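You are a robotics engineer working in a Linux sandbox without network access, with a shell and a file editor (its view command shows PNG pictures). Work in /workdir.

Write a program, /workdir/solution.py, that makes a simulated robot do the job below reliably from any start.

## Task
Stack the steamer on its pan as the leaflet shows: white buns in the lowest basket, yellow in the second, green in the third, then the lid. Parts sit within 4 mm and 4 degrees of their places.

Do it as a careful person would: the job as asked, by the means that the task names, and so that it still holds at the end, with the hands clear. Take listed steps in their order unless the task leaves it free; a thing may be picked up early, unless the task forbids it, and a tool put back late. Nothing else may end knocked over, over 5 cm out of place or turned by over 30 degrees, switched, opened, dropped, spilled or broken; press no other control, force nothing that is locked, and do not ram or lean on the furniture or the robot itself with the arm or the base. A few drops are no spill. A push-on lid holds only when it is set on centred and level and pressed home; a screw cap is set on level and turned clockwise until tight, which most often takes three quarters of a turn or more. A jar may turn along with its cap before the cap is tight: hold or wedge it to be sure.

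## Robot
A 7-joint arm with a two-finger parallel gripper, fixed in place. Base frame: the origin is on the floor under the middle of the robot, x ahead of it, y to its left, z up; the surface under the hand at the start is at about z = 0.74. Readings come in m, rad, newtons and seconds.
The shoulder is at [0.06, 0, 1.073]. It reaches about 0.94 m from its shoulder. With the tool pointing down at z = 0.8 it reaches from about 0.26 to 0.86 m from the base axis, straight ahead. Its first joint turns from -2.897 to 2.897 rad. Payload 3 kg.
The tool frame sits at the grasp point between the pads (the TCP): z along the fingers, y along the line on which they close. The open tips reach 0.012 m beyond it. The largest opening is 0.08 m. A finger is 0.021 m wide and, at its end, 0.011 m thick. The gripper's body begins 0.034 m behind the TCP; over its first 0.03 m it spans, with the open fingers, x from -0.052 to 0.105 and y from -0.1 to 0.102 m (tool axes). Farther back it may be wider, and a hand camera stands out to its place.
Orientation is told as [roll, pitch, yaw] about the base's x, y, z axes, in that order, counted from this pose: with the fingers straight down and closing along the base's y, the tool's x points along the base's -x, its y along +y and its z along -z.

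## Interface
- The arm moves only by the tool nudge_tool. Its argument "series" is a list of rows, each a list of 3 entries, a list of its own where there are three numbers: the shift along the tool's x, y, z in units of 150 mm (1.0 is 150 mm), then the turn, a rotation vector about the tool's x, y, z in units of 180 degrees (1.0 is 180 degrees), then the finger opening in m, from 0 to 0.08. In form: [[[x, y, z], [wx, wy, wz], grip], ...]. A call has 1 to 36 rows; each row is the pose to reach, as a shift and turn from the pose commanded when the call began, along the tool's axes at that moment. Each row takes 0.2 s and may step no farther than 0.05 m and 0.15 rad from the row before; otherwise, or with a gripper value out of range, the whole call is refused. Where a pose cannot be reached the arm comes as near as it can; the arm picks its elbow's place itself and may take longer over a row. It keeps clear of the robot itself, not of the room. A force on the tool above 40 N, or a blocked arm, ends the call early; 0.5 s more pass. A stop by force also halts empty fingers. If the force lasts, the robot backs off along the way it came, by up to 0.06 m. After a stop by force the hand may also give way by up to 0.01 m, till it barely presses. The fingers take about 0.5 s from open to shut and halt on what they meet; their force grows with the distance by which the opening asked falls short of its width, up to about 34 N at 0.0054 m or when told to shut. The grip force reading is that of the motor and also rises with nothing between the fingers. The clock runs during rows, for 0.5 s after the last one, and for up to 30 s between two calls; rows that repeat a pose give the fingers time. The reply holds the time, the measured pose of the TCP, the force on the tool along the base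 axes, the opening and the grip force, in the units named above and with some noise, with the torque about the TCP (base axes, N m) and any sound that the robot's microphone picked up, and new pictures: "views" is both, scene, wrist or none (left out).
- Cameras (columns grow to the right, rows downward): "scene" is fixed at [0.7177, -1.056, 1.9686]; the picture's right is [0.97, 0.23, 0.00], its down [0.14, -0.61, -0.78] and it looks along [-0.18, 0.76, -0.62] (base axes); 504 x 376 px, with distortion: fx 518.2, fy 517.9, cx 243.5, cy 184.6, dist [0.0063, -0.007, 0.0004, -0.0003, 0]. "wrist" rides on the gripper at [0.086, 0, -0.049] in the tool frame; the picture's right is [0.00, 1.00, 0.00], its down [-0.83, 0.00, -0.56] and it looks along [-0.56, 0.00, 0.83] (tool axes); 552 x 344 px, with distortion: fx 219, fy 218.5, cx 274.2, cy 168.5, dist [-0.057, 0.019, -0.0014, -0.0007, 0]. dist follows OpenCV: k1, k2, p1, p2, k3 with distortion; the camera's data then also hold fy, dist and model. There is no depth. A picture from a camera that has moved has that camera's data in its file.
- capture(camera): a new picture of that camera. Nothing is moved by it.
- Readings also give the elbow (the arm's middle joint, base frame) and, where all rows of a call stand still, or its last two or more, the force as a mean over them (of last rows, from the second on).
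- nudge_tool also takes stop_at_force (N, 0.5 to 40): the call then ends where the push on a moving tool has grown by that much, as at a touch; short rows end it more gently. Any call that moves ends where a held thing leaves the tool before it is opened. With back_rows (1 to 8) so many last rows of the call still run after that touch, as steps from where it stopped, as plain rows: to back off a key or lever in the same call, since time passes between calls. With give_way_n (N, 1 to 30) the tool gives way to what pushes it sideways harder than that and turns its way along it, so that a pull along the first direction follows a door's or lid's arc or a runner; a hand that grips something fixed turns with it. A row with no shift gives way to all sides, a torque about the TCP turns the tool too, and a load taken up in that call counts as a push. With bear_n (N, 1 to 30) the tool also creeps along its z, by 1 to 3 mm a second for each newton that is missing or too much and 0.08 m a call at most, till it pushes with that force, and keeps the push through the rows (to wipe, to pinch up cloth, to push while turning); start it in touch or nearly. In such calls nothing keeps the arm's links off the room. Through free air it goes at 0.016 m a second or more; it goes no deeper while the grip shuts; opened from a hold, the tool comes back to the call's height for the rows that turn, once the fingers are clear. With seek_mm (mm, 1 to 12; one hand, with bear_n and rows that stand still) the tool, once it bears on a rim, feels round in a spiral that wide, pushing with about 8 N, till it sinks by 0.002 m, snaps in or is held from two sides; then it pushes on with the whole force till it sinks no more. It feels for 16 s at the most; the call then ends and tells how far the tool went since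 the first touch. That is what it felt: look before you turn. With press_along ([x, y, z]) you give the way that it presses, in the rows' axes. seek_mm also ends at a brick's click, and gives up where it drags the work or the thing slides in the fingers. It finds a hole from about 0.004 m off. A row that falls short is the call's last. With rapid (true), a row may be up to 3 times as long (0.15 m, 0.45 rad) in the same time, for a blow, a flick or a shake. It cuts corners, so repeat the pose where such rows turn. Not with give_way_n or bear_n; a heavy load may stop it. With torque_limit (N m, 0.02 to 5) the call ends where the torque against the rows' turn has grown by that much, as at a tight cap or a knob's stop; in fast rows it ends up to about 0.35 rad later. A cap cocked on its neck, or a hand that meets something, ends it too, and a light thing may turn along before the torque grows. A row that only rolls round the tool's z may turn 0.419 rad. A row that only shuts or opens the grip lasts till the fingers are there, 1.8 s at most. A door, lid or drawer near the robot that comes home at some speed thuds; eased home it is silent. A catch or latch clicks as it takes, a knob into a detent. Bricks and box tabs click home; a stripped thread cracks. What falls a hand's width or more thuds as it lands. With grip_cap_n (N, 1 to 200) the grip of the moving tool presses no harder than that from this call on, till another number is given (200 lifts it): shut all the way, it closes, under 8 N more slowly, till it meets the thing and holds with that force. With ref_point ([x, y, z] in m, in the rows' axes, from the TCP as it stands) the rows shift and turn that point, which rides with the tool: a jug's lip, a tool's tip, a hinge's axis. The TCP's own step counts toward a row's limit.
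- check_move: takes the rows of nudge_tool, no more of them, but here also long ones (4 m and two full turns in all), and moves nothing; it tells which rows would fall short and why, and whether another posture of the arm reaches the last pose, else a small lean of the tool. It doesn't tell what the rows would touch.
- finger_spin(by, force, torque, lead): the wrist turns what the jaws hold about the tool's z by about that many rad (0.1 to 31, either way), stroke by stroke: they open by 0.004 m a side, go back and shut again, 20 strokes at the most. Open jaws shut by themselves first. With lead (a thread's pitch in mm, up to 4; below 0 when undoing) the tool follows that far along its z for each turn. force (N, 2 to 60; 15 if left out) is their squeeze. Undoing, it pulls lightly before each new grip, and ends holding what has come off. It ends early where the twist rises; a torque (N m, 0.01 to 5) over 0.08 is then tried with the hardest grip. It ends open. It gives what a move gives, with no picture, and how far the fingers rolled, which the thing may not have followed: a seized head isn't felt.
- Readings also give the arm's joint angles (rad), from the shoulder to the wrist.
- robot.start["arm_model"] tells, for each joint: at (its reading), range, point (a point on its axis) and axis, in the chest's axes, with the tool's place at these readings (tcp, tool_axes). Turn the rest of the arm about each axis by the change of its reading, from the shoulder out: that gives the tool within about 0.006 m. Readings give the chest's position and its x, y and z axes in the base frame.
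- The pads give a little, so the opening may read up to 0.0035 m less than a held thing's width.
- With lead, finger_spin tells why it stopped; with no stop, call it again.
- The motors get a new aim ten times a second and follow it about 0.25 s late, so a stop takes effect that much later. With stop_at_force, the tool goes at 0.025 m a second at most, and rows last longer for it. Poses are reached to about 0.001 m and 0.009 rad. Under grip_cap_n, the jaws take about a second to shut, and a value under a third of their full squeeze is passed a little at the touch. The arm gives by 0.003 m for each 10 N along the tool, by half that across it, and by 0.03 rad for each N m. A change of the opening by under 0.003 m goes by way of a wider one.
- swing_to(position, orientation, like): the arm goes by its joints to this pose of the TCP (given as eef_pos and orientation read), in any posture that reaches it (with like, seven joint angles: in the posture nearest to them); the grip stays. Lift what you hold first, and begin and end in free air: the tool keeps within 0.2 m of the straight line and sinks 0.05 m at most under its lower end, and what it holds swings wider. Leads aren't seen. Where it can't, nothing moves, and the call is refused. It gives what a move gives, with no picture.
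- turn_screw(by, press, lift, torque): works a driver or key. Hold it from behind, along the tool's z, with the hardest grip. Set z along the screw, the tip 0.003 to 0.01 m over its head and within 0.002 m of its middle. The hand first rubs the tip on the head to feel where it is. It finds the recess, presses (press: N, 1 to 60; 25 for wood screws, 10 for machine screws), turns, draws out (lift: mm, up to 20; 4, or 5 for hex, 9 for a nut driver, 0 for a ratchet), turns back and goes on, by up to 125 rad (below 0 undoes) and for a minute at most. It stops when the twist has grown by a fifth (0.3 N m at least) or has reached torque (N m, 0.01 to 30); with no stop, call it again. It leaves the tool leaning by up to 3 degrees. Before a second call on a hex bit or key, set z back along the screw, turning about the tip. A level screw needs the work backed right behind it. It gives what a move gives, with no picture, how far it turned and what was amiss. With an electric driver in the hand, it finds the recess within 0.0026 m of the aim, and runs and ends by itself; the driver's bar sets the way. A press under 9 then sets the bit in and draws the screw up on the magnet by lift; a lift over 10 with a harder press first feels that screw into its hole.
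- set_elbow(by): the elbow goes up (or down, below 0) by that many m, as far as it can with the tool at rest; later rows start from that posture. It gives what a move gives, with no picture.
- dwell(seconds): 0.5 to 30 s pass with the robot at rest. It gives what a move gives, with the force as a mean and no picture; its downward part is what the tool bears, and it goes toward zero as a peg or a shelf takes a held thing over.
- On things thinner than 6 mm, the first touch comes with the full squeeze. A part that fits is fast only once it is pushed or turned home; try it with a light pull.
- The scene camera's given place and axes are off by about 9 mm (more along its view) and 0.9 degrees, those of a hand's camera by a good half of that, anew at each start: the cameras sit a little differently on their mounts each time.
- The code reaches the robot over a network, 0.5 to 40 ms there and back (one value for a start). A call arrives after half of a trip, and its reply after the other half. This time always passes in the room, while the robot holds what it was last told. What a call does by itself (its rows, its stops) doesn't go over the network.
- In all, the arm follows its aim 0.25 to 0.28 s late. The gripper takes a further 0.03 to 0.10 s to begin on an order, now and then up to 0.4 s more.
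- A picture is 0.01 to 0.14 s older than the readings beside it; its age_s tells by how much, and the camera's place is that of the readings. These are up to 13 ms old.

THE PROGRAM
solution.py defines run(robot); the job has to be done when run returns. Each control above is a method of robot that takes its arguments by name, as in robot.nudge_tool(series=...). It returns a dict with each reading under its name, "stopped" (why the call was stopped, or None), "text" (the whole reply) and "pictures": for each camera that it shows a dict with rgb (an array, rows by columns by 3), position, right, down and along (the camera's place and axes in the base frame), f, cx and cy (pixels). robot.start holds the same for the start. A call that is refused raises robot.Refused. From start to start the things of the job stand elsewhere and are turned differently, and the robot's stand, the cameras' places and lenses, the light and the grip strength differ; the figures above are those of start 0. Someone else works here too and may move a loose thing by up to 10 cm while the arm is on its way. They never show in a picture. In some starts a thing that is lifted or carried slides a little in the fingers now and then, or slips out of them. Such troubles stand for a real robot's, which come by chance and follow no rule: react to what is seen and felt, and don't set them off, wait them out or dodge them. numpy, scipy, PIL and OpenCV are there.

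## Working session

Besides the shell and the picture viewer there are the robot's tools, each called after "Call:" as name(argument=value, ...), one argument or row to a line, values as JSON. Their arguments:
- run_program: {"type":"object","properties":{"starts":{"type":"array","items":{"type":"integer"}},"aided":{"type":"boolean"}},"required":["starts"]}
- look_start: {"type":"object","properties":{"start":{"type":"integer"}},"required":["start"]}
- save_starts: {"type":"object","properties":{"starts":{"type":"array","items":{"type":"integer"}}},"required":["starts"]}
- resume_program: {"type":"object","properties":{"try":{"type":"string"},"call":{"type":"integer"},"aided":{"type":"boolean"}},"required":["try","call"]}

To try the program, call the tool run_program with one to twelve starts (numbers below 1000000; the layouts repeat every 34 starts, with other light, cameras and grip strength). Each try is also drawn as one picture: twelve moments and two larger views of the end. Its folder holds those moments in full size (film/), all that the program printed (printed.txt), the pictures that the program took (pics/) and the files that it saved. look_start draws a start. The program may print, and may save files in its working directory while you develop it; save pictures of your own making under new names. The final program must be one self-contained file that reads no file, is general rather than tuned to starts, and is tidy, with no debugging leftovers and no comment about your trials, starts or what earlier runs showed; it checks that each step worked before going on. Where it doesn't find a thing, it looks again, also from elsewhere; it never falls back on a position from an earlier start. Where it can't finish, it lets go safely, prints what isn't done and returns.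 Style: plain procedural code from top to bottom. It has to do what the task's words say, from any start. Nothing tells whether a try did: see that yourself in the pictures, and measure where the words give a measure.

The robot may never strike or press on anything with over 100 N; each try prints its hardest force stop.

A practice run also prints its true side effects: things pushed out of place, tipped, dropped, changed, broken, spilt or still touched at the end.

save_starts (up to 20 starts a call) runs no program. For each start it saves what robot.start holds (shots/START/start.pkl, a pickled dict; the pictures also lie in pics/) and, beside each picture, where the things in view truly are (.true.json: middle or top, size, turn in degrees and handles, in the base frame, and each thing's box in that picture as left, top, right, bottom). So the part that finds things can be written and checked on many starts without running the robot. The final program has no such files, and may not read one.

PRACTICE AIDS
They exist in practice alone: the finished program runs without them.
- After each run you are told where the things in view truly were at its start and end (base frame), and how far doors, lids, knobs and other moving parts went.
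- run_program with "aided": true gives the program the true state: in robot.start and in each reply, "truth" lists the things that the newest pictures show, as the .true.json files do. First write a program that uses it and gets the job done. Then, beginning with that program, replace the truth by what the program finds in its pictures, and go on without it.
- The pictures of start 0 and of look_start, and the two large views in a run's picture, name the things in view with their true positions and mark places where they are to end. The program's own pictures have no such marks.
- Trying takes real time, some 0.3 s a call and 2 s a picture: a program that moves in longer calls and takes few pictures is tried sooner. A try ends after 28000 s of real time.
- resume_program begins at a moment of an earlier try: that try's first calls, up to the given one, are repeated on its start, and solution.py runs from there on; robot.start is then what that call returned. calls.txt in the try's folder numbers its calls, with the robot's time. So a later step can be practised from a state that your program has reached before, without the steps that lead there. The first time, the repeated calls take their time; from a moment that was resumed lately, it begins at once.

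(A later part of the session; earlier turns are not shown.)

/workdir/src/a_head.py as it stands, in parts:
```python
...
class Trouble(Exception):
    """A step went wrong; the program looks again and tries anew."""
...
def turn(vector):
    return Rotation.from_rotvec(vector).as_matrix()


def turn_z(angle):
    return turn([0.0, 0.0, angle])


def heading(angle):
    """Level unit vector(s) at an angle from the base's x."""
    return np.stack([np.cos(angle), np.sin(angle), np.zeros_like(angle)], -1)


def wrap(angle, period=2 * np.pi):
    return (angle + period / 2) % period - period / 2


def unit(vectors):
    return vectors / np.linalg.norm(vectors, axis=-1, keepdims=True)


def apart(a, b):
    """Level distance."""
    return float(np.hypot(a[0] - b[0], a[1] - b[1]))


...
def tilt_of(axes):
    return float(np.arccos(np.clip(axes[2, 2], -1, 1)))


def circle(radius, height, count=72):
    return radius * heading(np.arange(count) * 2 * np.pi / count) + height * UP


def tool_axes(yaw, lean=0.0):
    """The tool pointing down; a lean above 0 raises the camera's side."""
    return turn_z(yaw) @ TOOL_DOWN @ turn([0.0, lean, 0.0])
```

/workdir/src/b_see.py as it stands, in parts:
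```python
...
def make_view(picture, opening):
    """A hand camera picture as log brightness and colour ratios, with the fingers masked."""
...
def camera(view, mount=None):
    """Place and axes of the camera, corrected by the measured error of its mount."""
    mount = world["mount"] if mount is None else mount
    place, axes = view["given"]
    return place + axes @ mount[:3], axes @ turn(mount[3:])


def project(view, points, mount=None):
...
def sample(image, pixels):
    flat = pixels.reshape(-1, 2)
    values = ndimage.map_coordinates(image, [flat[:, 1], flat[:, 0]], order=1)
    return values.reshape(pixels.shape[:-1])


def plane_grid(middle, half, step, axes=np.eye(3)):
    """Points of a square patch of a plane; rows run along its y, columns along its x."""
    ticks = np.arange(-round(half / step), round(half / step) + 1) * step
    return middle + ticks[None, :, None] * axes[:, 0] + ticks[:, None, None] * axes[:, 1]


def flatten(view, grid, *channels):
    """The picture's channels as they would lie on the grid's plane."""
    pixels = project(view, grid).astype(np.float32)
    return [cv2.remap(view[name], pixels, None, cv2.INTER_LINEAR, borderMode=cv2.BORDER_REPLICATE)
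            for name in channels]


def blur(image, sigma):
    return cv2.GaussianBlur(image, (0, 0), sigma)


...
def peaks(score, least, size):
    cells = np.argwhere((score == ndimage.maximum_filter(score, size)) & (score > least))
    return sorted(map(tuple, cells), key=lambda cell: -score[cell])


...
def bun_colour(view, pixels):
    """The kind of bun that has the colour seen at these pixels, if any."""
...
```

```bash
cd /workdir; cat > src/c_measure.py <<'E'

# ---------------------------------------------------------------- measuring from close by

def moved_by(place, axes, change):
    """A pose after a shift and a turn (six numbers, base axes)."""
    return place + change[:3], turn(change[3:]) @ axes


def find_holes(view, place, axes):
    """Pixels of the dark holes in a liner that lies about at this basket pose."""
    step = 0.0005
    grid = plane_grid(place + LINER_H * axes[:, 2], 0.085, step, axes)
    light, yellow, free = flatten(view, grid, "light", "yellow", "free")
    paper = blur(light - 0.5 * yellow, 2.8)
    dark = blur(paper, 6.5) - paper
    holes = []
    for row, column in peaks(dark * ndimage.minimum_filter(free, 17), 0.03, 13):
        around = np.array([column, row]) + circle(0.006 / step, 0, 16)[:, :2]
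        if around.min() < 0 or around.max() > len(grid) - 1:
            continue
        ring = sample(paper, around)
        if ring.min() - paper[row, column] < max(0.06, 0.8 * np.ptp(ring)) or sample(yellow, around).mean() > 0.4:
            continue
        point = grid[row, column].copy()
        for axis, (a, b, c) in enumerate((dark[row, column - 1:column + 2], dark[row - 1:row + 2, column])):
            point += axes[:, axis] * step * (a - c) / (2 * (a - 2 * b + c))
        holes.append(point)
    return project(view, np.array(holes).reshape(-1, 3))


def on_liner(view, pixels, place, axes):
    """Where the pixels' rays meet the liner, in the basket's own x and y."""
    eye, camera_axes = camera(view)
    flat = cv2.undistortPointsIter(pixels.reshape(-1, 1, 2), view["lens"], view["dist"], None, None, (3, 20, 1e-8))
    rays = np.c_[flat.reshape(-1, 2), np.ones(len(pixels))] @ camera_axes.T @ axes
    start = (eye - place) @ axes
    return (start + rays * (LINER_H - start[2]) / rays[:, 2:])[:, :2]


def pair_holes(view, pixels, place, axes, within):
    """The liner's holes that were seen, and their pixels."""
    gaps = np.linalg.norm(on_liner(view, pixels, place, axes)[:, None] - LINER_HOLES[:, :2], axis=2)
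    close = gaps.min(axis=1) < within
    return LINER_HOLES[gaps.argmin(axis=1)[close]], pixels[close]


def fit_liner(view, pixels, place, axes):
    """Refine a basket's pose on the holes seen: (holes that fit, place, axes)."""
    for within in (0.005, 0.003, 0.0015):
        holes, seen = pair_holes(view, pixels, place, axes, within)
        if len(holes) < 7:
            return 0, place, axes

        def errors(change):
            p, R = moved_by(place, axes, change)
            return np.r_[(project(view, p + holes @ R.T) - seen).ravel(), change[3:]]

        change = least_squares(errors, np.zeros(6), loss="soft_l1", f_scale=0.5, x_scale=0.01, max_nfev=25).x
        place, axes = moved_by(place, axes, change)
    return len(pair_holes(view, pixels, place, axes, 0.0006)[0]), place, axes


def measure_basket(view, guesses, least=14):
    """A basket's full pose from its liner, starting from the nearest of some guessed poses."""
    shifts = np.array(list(itertools.product(np.arange(-4, 5) * 0.003, repeat=2)))
    best = (0, None, None)
    for place, axes in guesses:
        pixels = find_holes(view, place, axes)
        if len(pixels) < least:
            continue
        points = on_liner(view, pixels, place, axes)[None] - shifts[:, None]
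        tries = []
        for yaw in np.radians(np.arange(-30, 30, 5)):
            gaps = np.linalg.norm(points[:, :, None] - (LINER_HOLES @ turn_z(yaw).T)[:, :2], axis=3).min(axis=2)
            score = np.exp(-0.5 * (gaps / 0.0025) ** 2).sum(axis=1)
            tries += [(score[i], yaw, i) for i in np.argsort(-score)[:2]]
        for _, yaw, i in sorted(tries, reverse=True)[:4]:
            fit = fit_liner(view, pixels, place + axes[:, :2] @ shifts[i], axes @ turn_z(yaw))
            best = max(best, fit, key=lambda result: result[0])
        if best[0] >= max(least, 0.8 * len(pixels)):
            break
    if best[0] < least:
        return None
    count, place, axes = fit_liner(view, find_holes(view, *best[1:]), *best[1:])
    return (place, axes) if count >= least else None


def read_stitches(view, place, axes):
    """The liner repeats every 60 degrees; pick the turn that puts the stitches on the axes."""
    eye = camera(view)[0]
    darkness = np.zeros(3)
    for sixth, quarter in itertools.product(range(3), range(4)):
        angle = sixth * np.pi / 3 + quarter * np.pi / 2
        across = np.radians(np.arange(-10, 10.1, 0.5))
        collar = RIM_R * heading(angle + across)[:, None] + np.linspace(0.038, 0.048, 5)[:, None] * UP
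        points = place + collar @ axes.T
        pixels = project(view, points)
        if unit(eye - points[20, 2]) @ axes @ heading(angle) > 0.2 and sample(view["free"], pixels).min() > 0.5:
            light = sample(view["light"], pixels).mean(axis=1)
            darkness[sixth] = max(darkness[sixth], min(light[:8].mean(), light[-8:].mean()) - light[14:27].mean())
    return axes @ turn_z(darkness.argmax() * np.pi / 3) if darkness.max() > 0.04 else None


def surface(kind):
    return np.concatenate([circle(radius, height) for radius, height in PROFILES[kind]])


def edge_profiles(view, shape, place, axes, weights, offsets):
    """Along a shape's outline: its points, their normals in the picture, and the edge strength across."""
    normals = circle(1, 0, 72)[:, :2]
    pixels = project(view, place + shape @ axes.T)
    outmost = (pixels @ normals.T).argmax(axis=0)
    across = pixels[outmost][:, None] + offsets[:, None] * normals[:, None]
    beside = np.array([-1.5, 0, 1.5])[:, None, None, None] * (normals[:, None, ::-1] * [1, -1])
    strength = 0
    for channel, weight, signed in weights:
        values = sample(view[channel], across + beside).mean(axis=0)
        drop = -weight * ndimage.gaussian_filter1d(values, 3, axis=1, order=1, mode="nearest") * 4
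        strength = strength + (drop if signed else np.abs(drop))
    free = sample(view["free"], across) > 0.99
    usable = free[:, len(offsets) // 2]
    strength = strength * ndimage.minimum_filter1d(free, 9, axis=1)
    return shape[outmost][usable], normals[usable], strength[usable], pixels[outmost][usable]


def fit_outline(views, shapes, place, axes, weights, freedoms, reach):
    """Fit outlines to the edges in the views: (place, axes, share of the outline that fits).

    The freedoms are rows of six numbers; the first two are searched as far as reach.
    """
    freedoms = np.array(freedoms, float)
    ticks = np.arange(-reach, reach + 1e-9, 0.001)
    tries = np.array(list(itertools.product(ticks, ticks)))
    score = np.zeros(len(tries))
    for view, shape in itertools.product(views, shapes):
        scale = view["lens"][0, 0] / np.linalg.norm(place - camera(view)[0])
        half = int(8 * (reach * scale + 2))
        offsets = np.arange(-half, half + 1) / 4
        points, normals, strength, pixels = edge_profiles(view, shape, place, axes, weights, offsets)
        rates = [((project(view, place + 0.001 * way[:3] + points @ axes.T) - pixels) * normals).sum(axis=1) / 0.001
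                 for way in freedoms[:2]]
        columns = np.clip(np.round(4 * tries @ np.array(rates)).astype(int) + half, 0, 2 * half)
        score += np.tanh(strength / 0.12)[np.arange(len(points)), columns].sum(axis=1)
    place = place + tries[score.argmax()] @ freedoms[:2, :3]

    share = 0.0
    for half in (12, 8, 6):
        offsets = np.arange(-half - 12, half + 13) / 4
        edges, rays = [], 0
        for view, shape in itertools.product(views, shapes):
            points, normals, strength, pixels = edge_profiles(view, shape, place, axes, weights, offsets)
            strength = strength[:, 12:-12]
            top = strength.argmax(axis=1)
            clear = (top > 0) & (top < 2 * half) & (strength.max(axis=1) > 0.012)
            aim = (pixels * normals).sum(axis=1) + (top - half) / 4
            edges.append((view, points[clear], normals[clear], aim[clear]))
            rays += len(points)
        if sum(len(edge[1]) for edge in edges) < 12:
            return place, axes, 0.0

        def errors(amounts):
            p, R = moved_by(place, axes, amounts @ freedoms)
            misses = [(project(v, p + points @ R.T) * normals).sum(axis=1) - aim for v, points, normals, aim in edges]
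            return np.concatenate(misses + [amounts @ freedoms * [100, 100, 100, 5, 5, 5]])

        fit = least_squares(errors, np.zeros(len(freedoms)), loss="cauchy", f_scale=0.5, x_scale=0.01, max_nfev=25)
        place, axes = moved_by(place, axes, fit.x @ freedoms)
        share = np.sum(np.abs(fit.fun[:-6]) < 1.0) / rays
    return place, axes, share


def bun_edges(colour, on_paper):
    if colour != "white":
        return [("yellow", 1.0, True)]
    return [("light", 2.0, False), ("yellow", 2.0, False)] if on_paper else [("light", 1.0, True)]


def measure_bun(views, colour, place, freedoms, reach, on_paper=False, axes=np.eye(3)):
    """The place of a bun's underside, or None if no such bun is near."""
    place, _, share = fit_outline(views, [surface("bun")], place, axes, bun_edges(colour, on_paper), freedoms, reach)
    middle = project(views[-1], place + circle(0.011, BUN_H / 2, 16) @ axes.T)
    log("bun", colour, place, share)
    return place if share > 0.5 and bun_colour(views[-1], middle) == colour else None


def measure_pan(view, place, reach):
    """The pan's place from its rim, or None."""
    rims = [circle(RIM_R, PAN_H, 144), circle(0.0775, PAN_H, 144)]
    place, _, share = fit_outline([view], rims, place, np.eye(3), [("light", 1.0, False)], np.eye(6)[:2], reach)
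    log("pan", place, share)
    return place if share > 0.4 else None


def read_handles(view, place):
    """The pan's axes, with x along its handles and away from the robot."""
    bar = np.array([[HANDLE_R, y, HANDLE_H] for y in np.linspace(-0.016, 0.016, 7)])
    legs = np.array([[x, side * 0.023, HANDLE_H] for x in (0.092, 0.096, 0.1) for side in (-1, 1)])
    points = np.r_[bar, legs]
    across = np.r_[np.tile([0.006, 0, 0], (len(bar), 1)), np.tile([0, 0.006, 0], (len(legs), 1))]
    yaws = np.radians(np.arange(0, 360, 0.5))
    turns = Rotation.from_rotvec(yaws[:, None] * UP).as_matrix().transpose(0, 2, 1)
    light = [sample(view["light"], project(view, place + (points + k * across) @ turns)) for k in (-1, 0, 1)]
    darkness = np.clip(np.minimum(light[0], light[2]) - light[1], -0.3, 1).mean(axis=1)
    darkness = ndimage.gaussian_filter1d(darkness[:360] + darkness[360:], 2, mode="wrap")
    yaw = yaws[darkness.argmax()]
    log("handles", np.degrees(yaw), darkness.max())
    return turn_z(yaw if heading(yaw) @ place > 0 else yaw + np.pi) if darkness.max() > 0.15 else None


def measure_lid(view, place, axes, freedoms, reach):
    """The lid's pose from its outline, turned as its weave runs, or None."""
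    place, axes, share = fit_outline([view], [surface("lid")], place, axes, [("yellow", 1.0, True)], freedoms, reach)
    log("lid", place, np.degrees(tilt_of(axes)), share)
    return (place, read_weave(view, place, axes)) if share > 0.55 else None


def read_weave(view, place, axes):
    """The lid's axes, turned by up to 45 degrees so that they run along its weave."""
    step = 0.0005
    grid = plane_grid(place + LID_H * axes[:, 2], 0.065, step, axes)
    light, free = flatten(view, grid, "light", "free")
    local = (grid - place) @ axes
    radius = np.hypot(local[..., 0], local[..., 1])
    woven = (radius > 0.028) & (radius < 0.062) & (ndimage.minimum_filter(free, 9) > 0.5)
    detail = np.clip(blur(light, 1) - blur(light, 5), -0.08, 0.08)[woven]

    def stripes(angle):
        bins = np.round(local[woven] @ heading(angle) / (2 * step)).astype(int) + 80
        return np.sum(np.bincount(bins, detail) ** 2 / (np.bincount(bins) + 20))

    yaws = np.radians(np.arange(-44.75, 45, 0.5))
    return axes @ turn_z(max(yaws, key=lambda yaw: stripes(yaw) + stripes(yaw + np.pi / 2)))

E
cat > src/d_move.py <<'E'

# ---------------------------------------------------------------- the arm and what it could touch

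def posture(places, axes):
    """The arm with its elbow up, for arrays of tool poses."""
    fingers = axes[..., 2]
    flange = places - WRIST_BACK * fingers
    forearm = unit(flange - arm["shoulder"]) * [1, 1, 0]
    for _ in range(5):
        aside = unit((forearm * fingers).sum(-1, keepdims=True) * fingers - forearm)
        wrist = flange + WRIST_ASIDE * aside
        line = wrist - arm["shoulder"]
        span = np.linalg.norm(line, axis=-1)
        outward = unit(line * [1, 1, 0])
        at_wrist = np.arccos(np.clip((span ** 2 + FOREARM ** 2 - UPPER_ARM ** 2) / (2 * span * FOREARM), -1, 1))
        slope = (np.arcsin(line[:, 2] / span) - at_wrist - FOREARM_KINK)[:, None]
        forearm = outward * np.cos(slope) + UP * np.sin(slope)
    elbow = wrist - FOREARM * (outward * np.cos(slope + FOREARM_KINK) + UP * np.sin(slope + FOREARM_KINK))
    roll = np.arctan2((np.cross(axes[..., 0], aside) * fingers).sum(-1), (axes[..., 0] * aside).sum(-1))
    roll = wrap(roll - np.pi / 4) + np.pi / 4
    fits = ((span > SPAN_MIN) & (span < SPAN_MAX) & (roll > ROLL_MIN) & (roll < ROLL_MAX)
            & ((forearm * fingers).sum(-1) < 0.97) & ((aside * outward).sum(-1) < -0.3))
    return {"fits": fits, "span": span, "roll": roll, "wrist": wrist, "elbow": elbow,
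            "forearm": forearm, "left": np.cross(aside, fingers)}


def hand_balls(opening):
    """Balls (x, y, z, radius) in the tool's axes that cover the hand."""
    balls = [(0, y, -0.057, 0.024) for y in (-0.08, -0.05, -0.017, 0.017, 0.05, 0.08)]
    balls += [(0, y, z, 0.033) for y in (-0.072, -0.025, 0.025, 0.072) for z in (-0.088, -0.12)]
    balls += [(-0.034, 0, -0.068, 0.026), (0.088, 0, -0.054, 0.021), (0.055, 0, -0.075, 0.016)]
    balls += [(0, 0, z, 0.052) for z in (-0.15, -0.2, -0.25)]
    for side, x in itertools.product((-1, 1), (-0.006, 0.006)):
        balls += [(x, side * (opening / 2 + y), z, r)
                  for y, z, r in ((0.0055, 0.0065, 0.0057), (0.008, -0.008, 0.007), (0.013, -0.025, 0.008))]
    return np.array(balls)


def load_balls():
    """Balls in the tool's axes that cover what the hand holds."""
    held = arm["held"]
    if held is None:
        return np.zeros((0, 4))
    if held["kind"] in COLOURS:
        points, radius = circle(0.012, 0.0125, 6), 0.0125
    else:
        points, radius = np.r_[circle(0.07, 0.01, 16), circle(0.04, 0.01, 8), circle(0.072, 0.03, 16)], 0.01
    return np.c_[held["p"] + points @ held["R"].T, np.full(len(points), radius)]


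def rings_of(thing):
    """A thing as upright rings: (x, y, inner radius, outer radius, top)."""
    x, y, z = thing["p"]
    if thing["kind"] in COLOURS:
        return [(x, y, -1, BUN_R, z + 0.022), (x, y, -1, 0.018, z + BUN_H)]
    if thing["kind"] == "lid":
        return [(x, y, -1, LID_R, z + LID_H), (x, y, -1, KNOB_R, z + KNOB_H)]
    if thing["kind"] == "basket":
        return [(x, y, -1, 0.075, z + LINER_H), (x, y, 0.068, RIM_R, z + BASKET_SEAT),
                (x, y, 0.0765, RIM_R, z + BASKET_H)]
    if "R" not in thing:
        return [(x, y, -1, HANDLE_R, z + PAN_H)]
    handles = [thing["p"] + side * 0.085 * thing["R"][:, 0] for side in (-1, 1)]
    return [(x, y, -1, RIM_R, z + PAN_H)] + [(h[0], h[1], -1, 0.033, z + HANDLE_H + 0.005) for h in handles]


def obstacles(skip=None, levels=0):
    """Rings for all things but one; levels raises the stack to that many baskets."""
    things = [thing for thing in world["loose"] + world["stack"] + world["laid"] if thing is not skip]
    rings = [(0, 0, -1, 0.01, 0)] + [ring for thing in things for ring in rings_of(thing)]
    if world["pan"]:
        rings += rings_of(world["pan"])
        if levels > len(world["stack"]):
            x, y, z = world["pan"]["p"]
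            rings.append((x, y, -1, RIM_R, z + PAN_H + levels * BASKET_SEAT))
    return np.array(rings)


def outside(a, b):
    """Distance from a corner, given the distances from its two faces."""
    return np.where((a > 0) & (b > 0), np.hypot(a, b), np.maximum(a, b))


def gap_to(points, rings):
    """Distance of points from the rings, the tray's rim and the leaflet."""
    radius = np.hypot(points[..., 0, None] - rings[:, 0], points[..., 1, None] - rings[:, 1])
    gap = outside(np.maximum(rings[:, 2] - radius, radius - rings[:, 3]), points[..., 2, None] - rings[:, 4]).min(-1)
    if world["tray"]:
        local = (points - world["tray"]["p"]) @ world["tray"]["R"]
        from_rim = np.abs(np.abs(local[..., :2]).max(-1) - TRAY_HALF + 0.004) - 0.004
        gap = np.minimum(gap, outside(from_rim, local[..., 2] - TRAY_H))
    if world["leaflet"]:
        x, y, z = np.moveaxis((points - world["leaflet"]["p"]) @ world["leaflet"]["R"], -1, 0)
        in_front = outside(z * np.sin(LEAFLET_LEAN) - x * np.cos(LEAFLET_LEAN), z - LEAFLET_H)
        gap = np.minimum(gap, outside(in_front, np.abs(y) - LEAFLET_HALF) - 0.004)
    return gap


def clearance(places, axes, opening, rings, loaded=False):
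    """The least gap round the hand and forearm at each pose; -1 where the arm can't take it."""
    limbs = posture(places, axes)
    balls = np.r_[hand_balls(opening), load_balls()] if loaded else hand_balls(opening)
    hand = places[:, None] + balls[:, :3] @ axes.transpose(0, 2, 1)
    links = np.array([(-0.012, 0, 0.054), (0.035, 0, 0.054), (0.075, 0, 0.06), (0.08, -0.06, 0.046),
                      (0.075, -0.12, 0.048), (0.04, -0.18, 0.058), (0, -0.24, 0.064), (0, -0.3, 0.064)])
    forearm = (limbs["wrist"][:, None] + links[:, :1] * limbs["left"][:, None]
               + links[:, 1:2] * limbs["forearm"][:, None])
    body = balls[:, 3] > 0.015
    gaps = np.c_[gap_to(hand, rings) - balls[:, 3],
                 hand[:, body, 2] - balls[body, 3] - world["table"] - TRAY_FLOOR,
                 gap_to(forearm, rings) - links[:, 2] - 0.008]
    return np.where(limbs["fits"], gaps.min(axis=1), -1)


def pull_in_reach(place, axes, margin=0.015):
    """The place, shifted towards or away from the shoulder until the arm reaches it with ease."""
    outward = unit((place - arm["shoulder"]) * [1, 1, 0])
    for _ in range(3):
        span = posture(place[None], axes[None])["span"][0]
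        place = place + outward * (np.clip(span, SPAN_MIN + margin, SPAN_MAX - margin) - span)
    return place


# ---------------------------------------------------------------- moving

def take_reading(reply):
    arm["p"] = np.array(reply["eef_pos"], float)
    arm["R"] = Rotation.from_euler("xyz", reply["orientation"]).as_matrix() @ TOOL_DOWN
    arm["width"], arm["elbow"] = reply["grip_width"], np.array(reply["elbow"], float)
    return reply


def photo():
    return make_view(arm["robot"].capture(camera="wrist")["pictures"]["wrist"], arm["width"])


def follow(places, axes, **options):
    """Take the tool through closely spaced poses. Returns why it stopped early, or None."""
    done = 0
    while done < len(places):
        rows = []
        for place, pose in zip(places[done:done + 36], axes[done:done + 36]):
            spin = Rotation.from_matrix(arm["R"].T @ pose).as_rotvec()
            if np.linalg.norm(spin) > 2.8:
                break
            rows.append([((place - arm["p"]) @ arm["R"] / 0.15).tolist(), (spin / np.pi).tolist(), arm["grip"]])
        done += len(rows)
        try:
            reply = take_reading(arm["robot"].nudge_tool(series=rows, **options))
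        except arm["robot"].Refused as refusal:
            raise Trouble(f"a move was refused: {refusal}")
        if reply["stopped"]:
            log("stopped", reply["stopped"], arm["p"], reply["contact_force"])
        check_hold()
        if reply["stopped"]:
            return reply["stopped"]
    return None


def check_hold():
    held = arm["held"]
    if held and arm["width"] < 0.5 * held["width"]:
        arm["held"] = None
        raise Trouble(f"the {name_of(held['kind'])} slipped out")


def name_of(kind):
    return f"{kind} bun" if kind in COLOURS else kind


def glide(place, axes, step=0.025, force=None):
    """Move in a straight line; with force, stop at a touch. Returns why it stopped, or None."""
    spin = Rotation.from_matrix(axes @ arm["R"].T).as_rotvec()
    count = int(max(np.linalg.norm(place - arm["p"]) / step, np.linalg.norm(spin) / 0.1)) + 1
    shares = np.r_[np.arange(1, count + 1) / count, 1][:, None]
    return follow(arm["p"] + shares * (place - arm["p"]), Rotation.from_rotvec(shares * spin).as_matrix() @ arm["R"],
                  **({"stop_at_force": force} if force else {}))


def settle(place, axes):
    """Correct the last millimetre."""
    for _ in range(3):
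        twist = Rotation.from_matrix(axes @ arm["R"].T).magnitude()
        if np.linalg.norm(place - arm["p"]) < 0.0005 and twist < 0.007:
            return
        if glide(place, axes):
            raise Trouble("the hand was stopped")


def set_grip(opening, cap=None):
    arm["grip"] = float(opening)
    rows = [[[0, 0, 0], [0, 0, 0], arm["grip"]]] * 3
    take_reading(arm["robot"].nudge_tool(series=rows, **({"grip_cap_n": cap} if cap else {})))


def to_polar(place, axes):
    """A pose as azimuth and radius about the shoulder, height, roll, and the rest of its turn."""
    offset = place - arm["shoulder"]
    azimuth = np.arctan2(offset[1], offset[0])
    yaw = np.arctan2(axes[1, 1], axes[0, 1]) - np.pi / 2
    rest = Rotation.from_matrix(tool_axes(yaw).T @ axes).as_rotvec()
    return np.r_[azimuth, np.hypot(*offset[:2]), place[2], wrap(yaw - azimuth - np.pi / 4) + np.pi / 4, rest]


def from_polar(polar):
    places = arm["shoulder"] * [1, 1, 0] + polar[:, 1:2] * heading(polar[:, 0]) + polar[:, 2:3] * UP
    yaws = Rotation.from_rotvec((polar[:, :1] + polar[:, 3:4]) * UP).as_matrix()
    return places, yaws @ TOOL_DOWN @ Rotation.from_rotvec(polar[:, 4:]).as_matrix()


def smooth_path(corners, step):
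    """Closely spaced poses through polar corners, starting and ending gently."""
    path = [corners[0]]
    for a, b in zip(corners, corners[1:]):
        change = np.abs(b - a)
        length = np.linalg.norm([change[0] * max(a[1], b[1]), change[1], change[2]])
        twist = np.hypot(abs(b[0] + b[3] - a[0] - a[3]), np.linalg.norm(change[4:]))
        count = int(np.ceil(max(length / step, twist / 0.125) - 1e-6))
        path += [a + (b - a) * (i + 1) / count for i in range(count)]
    path = np.array([path[0]] + path + [path[-1]] * 3)
    return from_polar((path[:-2] + 2 * path[1:-1] + path[2:]) / 4)


def plan_path(place, axes):
    """The lowest clear way to a pose: up, round the shoulder and down again."""
    start, goal = to_polar(arm["p"], arm["R"]), to_polar(place, axes)
    rings, best = obstacles(), (-np.inf, None)
    low, high = sorted((start[2], goal[2]))
    plans = [(None, None)] + [(height, radii) for height in np.arange(high, max(high + 0.01, world["table"] + 0.46), 0.04)
                              for radii in ((0, 1), (0.42, 0.68), (0.5, 0.55))]
    for height, radii in plans:
        corners = [start, goal]
        if height is not None:
            raised = [np.r_[end[:2], height, end[3:]] for end in corners]
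            pulled = [np.r_[end[0], np.clip(end[1], *radii), end[2:]] for end in raised]
            for end in raised:
                end[1] = apart(pull_in_reach(*(part[0] for part in from_polar(end[None])), margin=0.002), arm["shoulder"])
            corners = [start, raised[0], *(pulled if radii[0] else []), raised[1], goal]
        path = smooth_path(corners, 0.03 if arm["held"] else 0.04)
        gaps = clearance(*path, arm["width"], rings, loaded=True)
        needed = np.full(len(gaps), 0.025)
        for end in (0, -1):
            away = np.linalg.norm(path[0] - path[0][end], axis=1)
            needed = np.minimum(needed, gaps[end] - 0.002 + 0.15 * away + (gaps[end] < -0.5) * 20 * away)
        spare = (gaps - needed).min()
        best = max(best, (spare, path), key=lambda option: option[0])
        if spare >= 0:
            break
    log("path", height, radii, best[0])
    return best[1] if best[0] > -0.015 else None


def travel(place, axes):
    """Go to a pose in free air and arrive with the elbow up."""
    path = plan_path(place, axes)
    if path is None:
        raise Trouble("there is no clear way")
    if follow(*path) or np.linalg.norm(place - arm["p"]) > 0.02:
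        raise Trouble("the arm was held up")
    off = np.linalg.norm(arm["elbow"] - posture(arm["p"][None], arm["R"][None])["elbow"][0])
    if off > 0.05:
        take_reading(arm["robot"].set_elbow(by=0.3))
        log("elbow", off, np.linalg.norm(arm["elbow"] - posture(arm["p"][None], arm["R"][None])["elbow"][0]))
        check_hold()


def roll_needed(places, axes):
    """How far the wrist has to roll from where it is."""
    return np.abs(posture(places, axes)["roll"] - posture(arm["p"][None], arm["R"][None])["roll"])


def look_at(point, distance, leans, roll=None, clear=0.0):
    """Picture of a point from the easiest free direction. The view is 25 degrees off the tool's axis."""
    axes = np.array([tool_axes(yaw, lean) for lean in leans for yaw in np.radians(np.arange(0, 360, 10))])
    sight = axes @ unit(CAMERA_ALONG + [0.19, 0, 0])
    eyes = point - distance * sight
    places = eyes - axes @ CAMERA_AT
    rings = obstacles()
    cost = np.repeat(np.arange(len(leans)), 36) * 1.5
    cost += roll_needed(places, axes) if roll is None else np.abs(posture(places, axes)["roll"] - roll)
    cost += np.where(clearance(places, axes, OPEN, rings, loaded=True) > 0.02, 0, np.inf)
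    if world["stack"] and apart(point, world["pan"]["p"]) > RIM_R:
        line = point - sight[:, None] * np.linspace(0.03, distance, 8)[:, None]
        top = world["stack"][-1]["p"]
        cost += 10 * (gap_to(line, np.array([[*top[:2], -1, RIM_R + clear, top[2] + BASKET_H]])).min(axis=1) < 0)
    if not np.isfinite(cost.min()):
        raise Trouble("there is no place to look from")
    travel(places[cost.argmin()], axes[cost.argmin()])
    return photo()

E
```

```text
(no output)
```

```bash
cd /workdir; ls; cat src/a_head.py
```

```text
lib0.py
pics
runs
shots
solution.py
src
start0
tmp
"""Stack the steamer on its pan as the leaflet shows.

Pan, basket, three white buns, basket, three yellow buns, basket, three green buns, lid.
Everything is found with the hand camera. Lengths are in m, angles in rad.
"""
import itertools

import cv2
import numpy as np
from scipy import ndimage
from scipy.optimize import least_squares
from scipy.spatial.transform import Rotation

# The parts. Heights count from a part's underside.
RIM_R = 0.0815                                  # collar of the pan and of a basket
PAN_H, PAN_SEAT = 0.070, 0.062
HANDLE_R, HANDLE_H = 0.1065, 0.047
BASKET_H, BASKET_SEAT, LINER_H = 0.052, 0.044, 0.0104
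WALL_R = 0.0748                                 # where the fingers pinch a basket
LID_R, LID_H, KNOB_R, KNOB_H = 0.075, 0.022, 0.0125, 0.046
BUN_R, BUN_H, BUN_WAIST = 0.0245, 0.032, 0.011
BUN_RING = 0.0365                               # the buns' distance from a basket's middle
TRAY_HALF, TRAY_H, TRAY_FLOOR = 0.1125, 0.012, 0.004
LEAFLET_HALF, LEAFLET_H, LEAFLET_LEAN = 0.21, 0.265, np.radians(30)
COLOURS = ("white", "yellow", "green")
LINER_HOLES = np.array([[0.0, 0.0, LINER_H]] + [
    [r * np.cos(2 * np.pi * i / n), r * np.sin(2 * np.pi * i / n), LINER_H]
    for r, n in ((0.0182, 6), (0.0351, 12), (0.052, 18)) for i in range(n)])
PROFILES = {                                    # (radius, height) of the round parts
    "bun": [(0.016, 0), (0.0201, 0.002), (0.0223, 0.005), (0.0237, 0.009), (0.0239, 0.013),
            (0.0231, 0.017), (0.0215, 0.021), (0.018, 0.025), (0.0138, 0.028), (0.003, BUN_H)],
    "lid": [(LID_R, 0), (LID_R, LID_H)],
    "basket": [(0.075, 0), (RIM_R, 0.034), (RIM_R, BASKET_H)],
}

# The robot.
TOOL_DOWN = np.diag([-1.0, 1.0, -1.0])
UP = np.array([0.0, 0.0, 1.0])
OPEN = 0.08
CAMERA_AT = np.array([0.086, 0.0, -0.049])
CAMERA_ALONG = np.array([-0.5607, 0.0, 0.828])
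UPPER_ARM, FOREARM, FOREARM_KINK = 0.3266, 0.3928, 0.2116
WRIST_BACK, WRIST_ASIDE = 0.207, 0.088
SPAN_MIN, SPAN_MAX = 0.24, 0.7145               # from the shoulder to the wrist
ROLL_MIN, ROLL_MAX = -1.85, 3.4                 # the hand's heading against the arm's

arm = {}                                        # the robot and its latest readings
world = {}                                      # what has been found so far


class Trouble(Exception):
    """A step went wrong; the program looks again and tries anew."""


# ---------------------------------------------------------------- geometry

def turn(vector):
    return Rotation.from_rotvec(vector).as_matrix()


def turn_z(angle):
    return turn([0.0, 0.0, angle])


def heading(angle):
    """Level unit vector(s) at an angle from the base's x."""
    return np.stack([np.cos(angle), np.sin(angle), np.zeros_like(angle)], -1)


def wrap(angle, period=2 * np.pi):
    return (angle + period / 2) % period - period / 2


def unit(vectors):
    return vectors / np.linalg.norm(vectors, axis=-1, keepdims=True)


def apart(a, b):
    """Level distance."""
    return float(np.hypot(a[0] - b[0], a[1] - b[1]))


def yaw_of(axes):
    return float(np.arctan2(axes[1, 0], axes[0, 0]))


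def tilt_of(axes):
    return float(np.arccos(np.clip(axes[2, 2], -1, 1)))


def circle(radius, height, count=72):
    return radius * heading(np.arange(count) * 2 * np.pi / count) + height * UP


def tool_axes(yaw, lean=0.0):
    """The tool pointing down; a lean above 0 raises the camera's side."""
    return turn_z(yaw) @ TOOL_DOWN @ turn([0.0, lean, 0.0])
```

```bash
cd /workdir; cat src/b_see.py
```

```text
# ---------------------------------------------------------------- pictures

def make_view(picture, opening):
    """A hand camera picture as log brightness and colour ratios, with the fingers masked."""
    rgb = picture["rgb"].astype(np.float32)
    log = np.log(rgb + 6)
    left, _, right = np.linalg.svd(np.array([picture[k] for k in ("right", "down", "along")]).T)
    view = {
        "given": (np.array(picture["position"], float), left @ right),
        "lens": np.array([[picture["f"], 0, picture["cx"]], [0, picture["fy"], picture["cy"]], [0, 0, 1]]),
        "dist": np.array(picture["dist"], float),
        "light": np.log(rgb.mean(axis=2) + 6),
        "red": log[..., 0] - log[..., 1],
        "yellow": log[..., 1] - log[..., 2],
        "glare": (rgb.max(axis=2) > 250).astype(np.float32),
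    }
    place, axes = view["given"]
    to_camera = np.array([[0, 1, 0], [-CAMERA_ALONG[2], 0, CAMERA_ALONG[0]], CAMERA_ALONG])
    tool = axes @ to_camera
    free = np.zeros(rgb.shape[:2], np.uint8)
    free[2:-2, 2:-2] = 1
    for side in (-1, 1):
        corners = [(x, side * (opening / 2 + y), z) for x in (-0.014, 0.014)
                   for y, z in ((-0.003, 0.015), (0.014, 0.015), (-0.003, -0.05), (0.034, -0.05))]
        pixels = project(view, place + (np.array(corners) - CAMERA_AT) @ tool.T)
        cv2.fillConvexPoly(free, cv2.convexHull(np.round(pixels).astype(np.int32)), 0)
    view["free"] = free.astype(np.float32)
    return view


def camera(view, mount=None):
    """Place and axes of the camera, corrected by the measured error of its mount."""
    mount = world["mount"] if mount is None else mount
    place, axes = view["given"]
    return place + axes @ mount[:3], axes @ turn(mount[3:])


def project(view, points, mount=None):
    place, axes = camera(view, mount)
    local = (points - place) @ axes
    depth = np.maximum(local[..., 2], 1e-3)
    x, y = np.clip(local[..., 0] / depth, -4, 4), np.clip(local[..., 1] / depth, -4, 4)
    k1, k2, p1, p2, k3 = view["dist"]
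    r2 = x * x + y * y
    scale = 1 + np.minimum(r2, 3) * (k1 + np.minimum(r2, 3) * (k2 + np.minimum(r2, 3) * k3))
    bent = np.stack([x * scale + 2 * p1 * x * y + p2 * (r2 + 2 * x * x),
                     y * scale + p1 * (r2 + 2 * y * y) + 2 * p2 * x * y], -1)
    return bent * np.diag(view["lens"])[:2] + view["lens"][:2, 2]


def sample(image, pixels):
    flat = pixels.reshape(-1, 2)
    values = ndimage.map_coordinates(image, [flat[:, 1], flat[:, 0]], order=1)
    return values.reshape(pixels.shape[:-1])


def plane_grid(middle, half, step, axes=np.eye(3)):
    """Points of a square patch of a plane; rows run along its y, columns along its x."""
    ticks = np.arange(-round(half / step), round(half / step) + 1) * step
    return middle + ticks[None, :, None] * axes[:, 0] + ticks[:, None, None] * axes[:, 1]


def flatten(view, grid, *channels):
    """The picture's channels as they would lie on the grid's plane."""
    pixels = project(view, grid).astype(np.float32)
    return [cv2.remap(view[name], pixels, None, cv2.INTER_LINEAR, borderMode=cv2.BORDER_REPLICATE)
            for name in channels]


def blur(image, sigma):
    return cv2.GaussianBlur(image, (0, 0), sigma)


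def ring_mean(image, inner, outer, step, weight=None):
    """Mean over a ring round each cell, optionally weighted by a function of the angle."""
    ticks = np.arange(-int(outer / step) - 1, int(outer / step) + 2) * step
    x, y = np.meshgrid(ticks, ticks)
    ring = ((np.hypot(x, y) >= inner) & (np.hypot(x, y) <= outer)).astype(np.float32)
    kernel = ring / ring.sum() * (weight(np.arctan2(y, x)) if weight else 1)
    return cv2.filter2D(image, -1, kernel.astype(np.float32))


def peaks(score, least, size):
    cells = np.argwhere((score == ndimage.maximum_filter(score, size)) & (score > least))
    return sorted(map(tuple, cells), key=lambda cell: -score[cell])


def tan_share(red, yellow):
    """How much a colour is that of bamboo, from 0 to 1."""
    return np.clip((yellow - 0.16) / 0.14, 0, 1) * np.clip((1.05 - yellow) / 0.15, 0, 1) * (red > -0.03)


def bun_colour(view, pixels):
    """The kind of bun that has the colour seen at these pixels, if any."""
    plain = sample(view["glare"], pixels) < 0.1
    pixels = pixels[plain] if plain.mean() > 0.15 else pixels
    red, yellow = (np.median(sample(view[name], pixels)) for name in ("red", "yellow"))
    if yellow < 0.3:
        return "white" if abs(red) < 0.17 else None
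    if red < 0.02:
        return "green" if yellow > 0.38 else None
    return "yellow" if yellow > 0.75 and red < 0.45 else None


# ---------------------------------------------------------------- finding things from above

def spot_things(view):
    """Rough places of the pan, baskets, lid and buns in one picture: (kind, place, score)."""
    step = 0.0025
    eye = camera(view)[0]
    half = min(0.6, 1.25 * (eye[2] - world["table"]))
    found = []

    def layer(height):
        grid = plane_grid(np.array([eye[0], eye[1], world["table"] + height]), half, step)
        return (grid, *flatten(view, grid, "light", "red", "yellow", "free"))

    def note(kind, point, score):
        if apart(point, eye) < half and apart(point, (0, 0)) > 0.25:
            found.append((kind, np.array([point[0], point[1], world["table"]]), float(score)))

    grid, light, red, yellow, free = layer(BASKET_H)
    tan = tan_share(red, yellow) * free
    score = ring_mean(tan, 0.071, 0.080, step) - 0.7 * ring_mean(tan + 0.5 - 0.5 * free, 0.085, 0.092, step)
    hollow = 1 - ring_mean(tan, 0, 0.066, step)
    for cell in peaks(score * (hollow > 0.25), 0.45, 31):
        note("basket", grid[cell], score[cell])

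    grid, light, red, yellow, free = layer(LID_H)
    tan = tan_share(red, yellow) * free
    filled = ring_mean(tan, 0, 0.072, step)
    score = filled - ring_mean(tan + 0.5 - 0.5 * free, 0.079, 0.088, step)
    for cell in peaks(score * (filled > 0.85), 0.45, 31):
        note("lid", grid[cell], score[cell])

    grid, light, red, yellow, free = layer(PAN_H)
    gy, gx = np.gradient(blur(light, 0.7))
    power = gx * gx + gy * gy + 0.03 ** 2
    grey = free * (blur(yellow, 1) < 0.25)
    score = (ring_mean(grey * (gx * gx - gy * gy) / power, 0.072, 0.083, step, lambda a: np.cos(2 * a))
             + ring_mean(grey * 2 * gx * gy / power, 0.072, 0.083, step, lambda a: np.sin(2 * a)))
    for cell in peaks(score * (ring_mean(grey, 0.06, 0.08, step) > 0.8), 0.3, 31):
        note("pan", grid[cell], score[cell])

    grid, light, red, yellow, free = layer(BUN_H / 2)
    whole = ring_mean(free, 0, BUN_R, step) > 0.95
    for channel, scale, kinds in ((yellow, 0.5, COLOURS[1:]), (light, 0.4, COLOURS[:1])):
        soft = blur(channel, 1)
        around = np.sort([np.roll(soft, (round(-y / step), round(-x / step)), (0, 1))
                          for x, y, _ in circle(0.034, 0, 12)], axis=0)
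        inside = ring_mean(channel, 0, 0.019, step)
        rise = np.minimum(inside - around[-3], 2 * (inside - around[-2]) + 0.1) / scale
        for cell in peaks(np.where(whole & (rise > 0.3), ring_mean(channel, 0, BUN_R, step), -9), -8, 13):
            colour = bun_colour(view, project(view, grid[cell] + circle(0.011, 0, 16)))
            if colour in kinds:
                note(colour, grid[cell], min(rise[cell], 1))
    return found


def mosaic(views, height, step):
    """Brightness on a level plane round the pan, blended from all views; NaN where unseen."""
    grid = plane_grid(world["pan"]["p"] + height * UP, 0.7, step)
    total, weights = 0, 0
    for view in views:
        view["inside"] = cv2.distanceTransform(view["free"].astype(np.uint8), cv2.DIST_L2, 3)
        light, inside = flatten(view, grid, "light", "inside")
        steepness = -unit(grid - camera(view)[0])[..., 2]
        weight = np.minimum(inside, 40) * steepness ** 8
        total, weights = total + weight * (light - np.median(view["light"])), weights + weight
    return grid, np.where(weights > 0.05, total / np.maximum(weights, 1e-6), np.nan).astype(np.float32)


def match_outline(views, edges, yaws, step):
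    """Best (score, place, yaw) of a shape given by edges: (height, brighter point, darker point)."""
    margin = int(0.3 / step)
    layers = {height: mosaic(views, height, step) for height in {edge[0] for edge in edges}}
    grid = layers[edges[0][0]][0]
    padded = {height: np.pad(light, margin, constant_values=np.nan) for height, (_, light) in layers.items()}

    def shifted(height, point, yaw):
        column, row = margin + np.round(turn_z(yaw)[:2, :2] @ point / step).astype(int)
        return padded[height][row:row + len(grid), column:column + len(grid)]

    best = (-1, None, None)
    for yaw in yaws:
        score = np.zeros(grid.shape[:2], np.float32)
        for height, bright, dark in edges:
            contrast = shifted(height, bright, yaw) - shifted(height, dark, yaw)
            score += cv2.patchNaNs(np.clip(contrast, -0.3, 0.3), 0.05)
        score = blur(score, 0.8) / (0.3 * len(edges))
        cell = np.unravel_index(score.argmax(), score.shape)
        if score[cell] > best[0]:
            best = (float(score[cell]), np.array([*grid[cell][:2], world["table"]]), float(yaw))
    return best


def find_tray(views):
    """The tray, by its dark square rim."""
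    edges = [(TRAY_H, turn_z(side)[:2, :2] @ [TRAY_HALF + 0.005, along], turn_z(side)[:2, :2] @ [TRAY_HALF - 0.003, along])
             for side in np.arange(4) * np.pi / 2 for along in np.linspace(-0.095, 0.095, 7)]
    score, place, yaw = match_outline(views, edges, np.radians(np.arange(0, 90, 2)), 0.0025)
    return {"p": place, "R": turn_z(yaw), "score": score} if score > 0.6 else None


def find_leaflet(views):
    """The middle of the leaflet's lower edge; the leaflet leans back along its x."""
    edges = [(0, np.array([0.008, along]), np.array([-0.008, along])) for along in np.linspace(-0.195, 0.195, 10)]
    for height, side in itertools.product((0, 0.025, 0.05, 0.075, 0.1), (-1, 1)):
        back = max(height * np.tan(LEAFLET_LEAN), 0.01)
        edges.append((height, np.array([back, side * (LEAFLET_HALF - 0.006)]),
                      np.array([back, side * (LEAFLET_HALF + 0.012)])))
    score, place, yaw = match_outline(views, edges, np.radians(np.arange(0, 360, 2.5)), 0.005)
    return {"p": place, "R": turn_z(yaw), "score": score} if score > 0.6 else None
```

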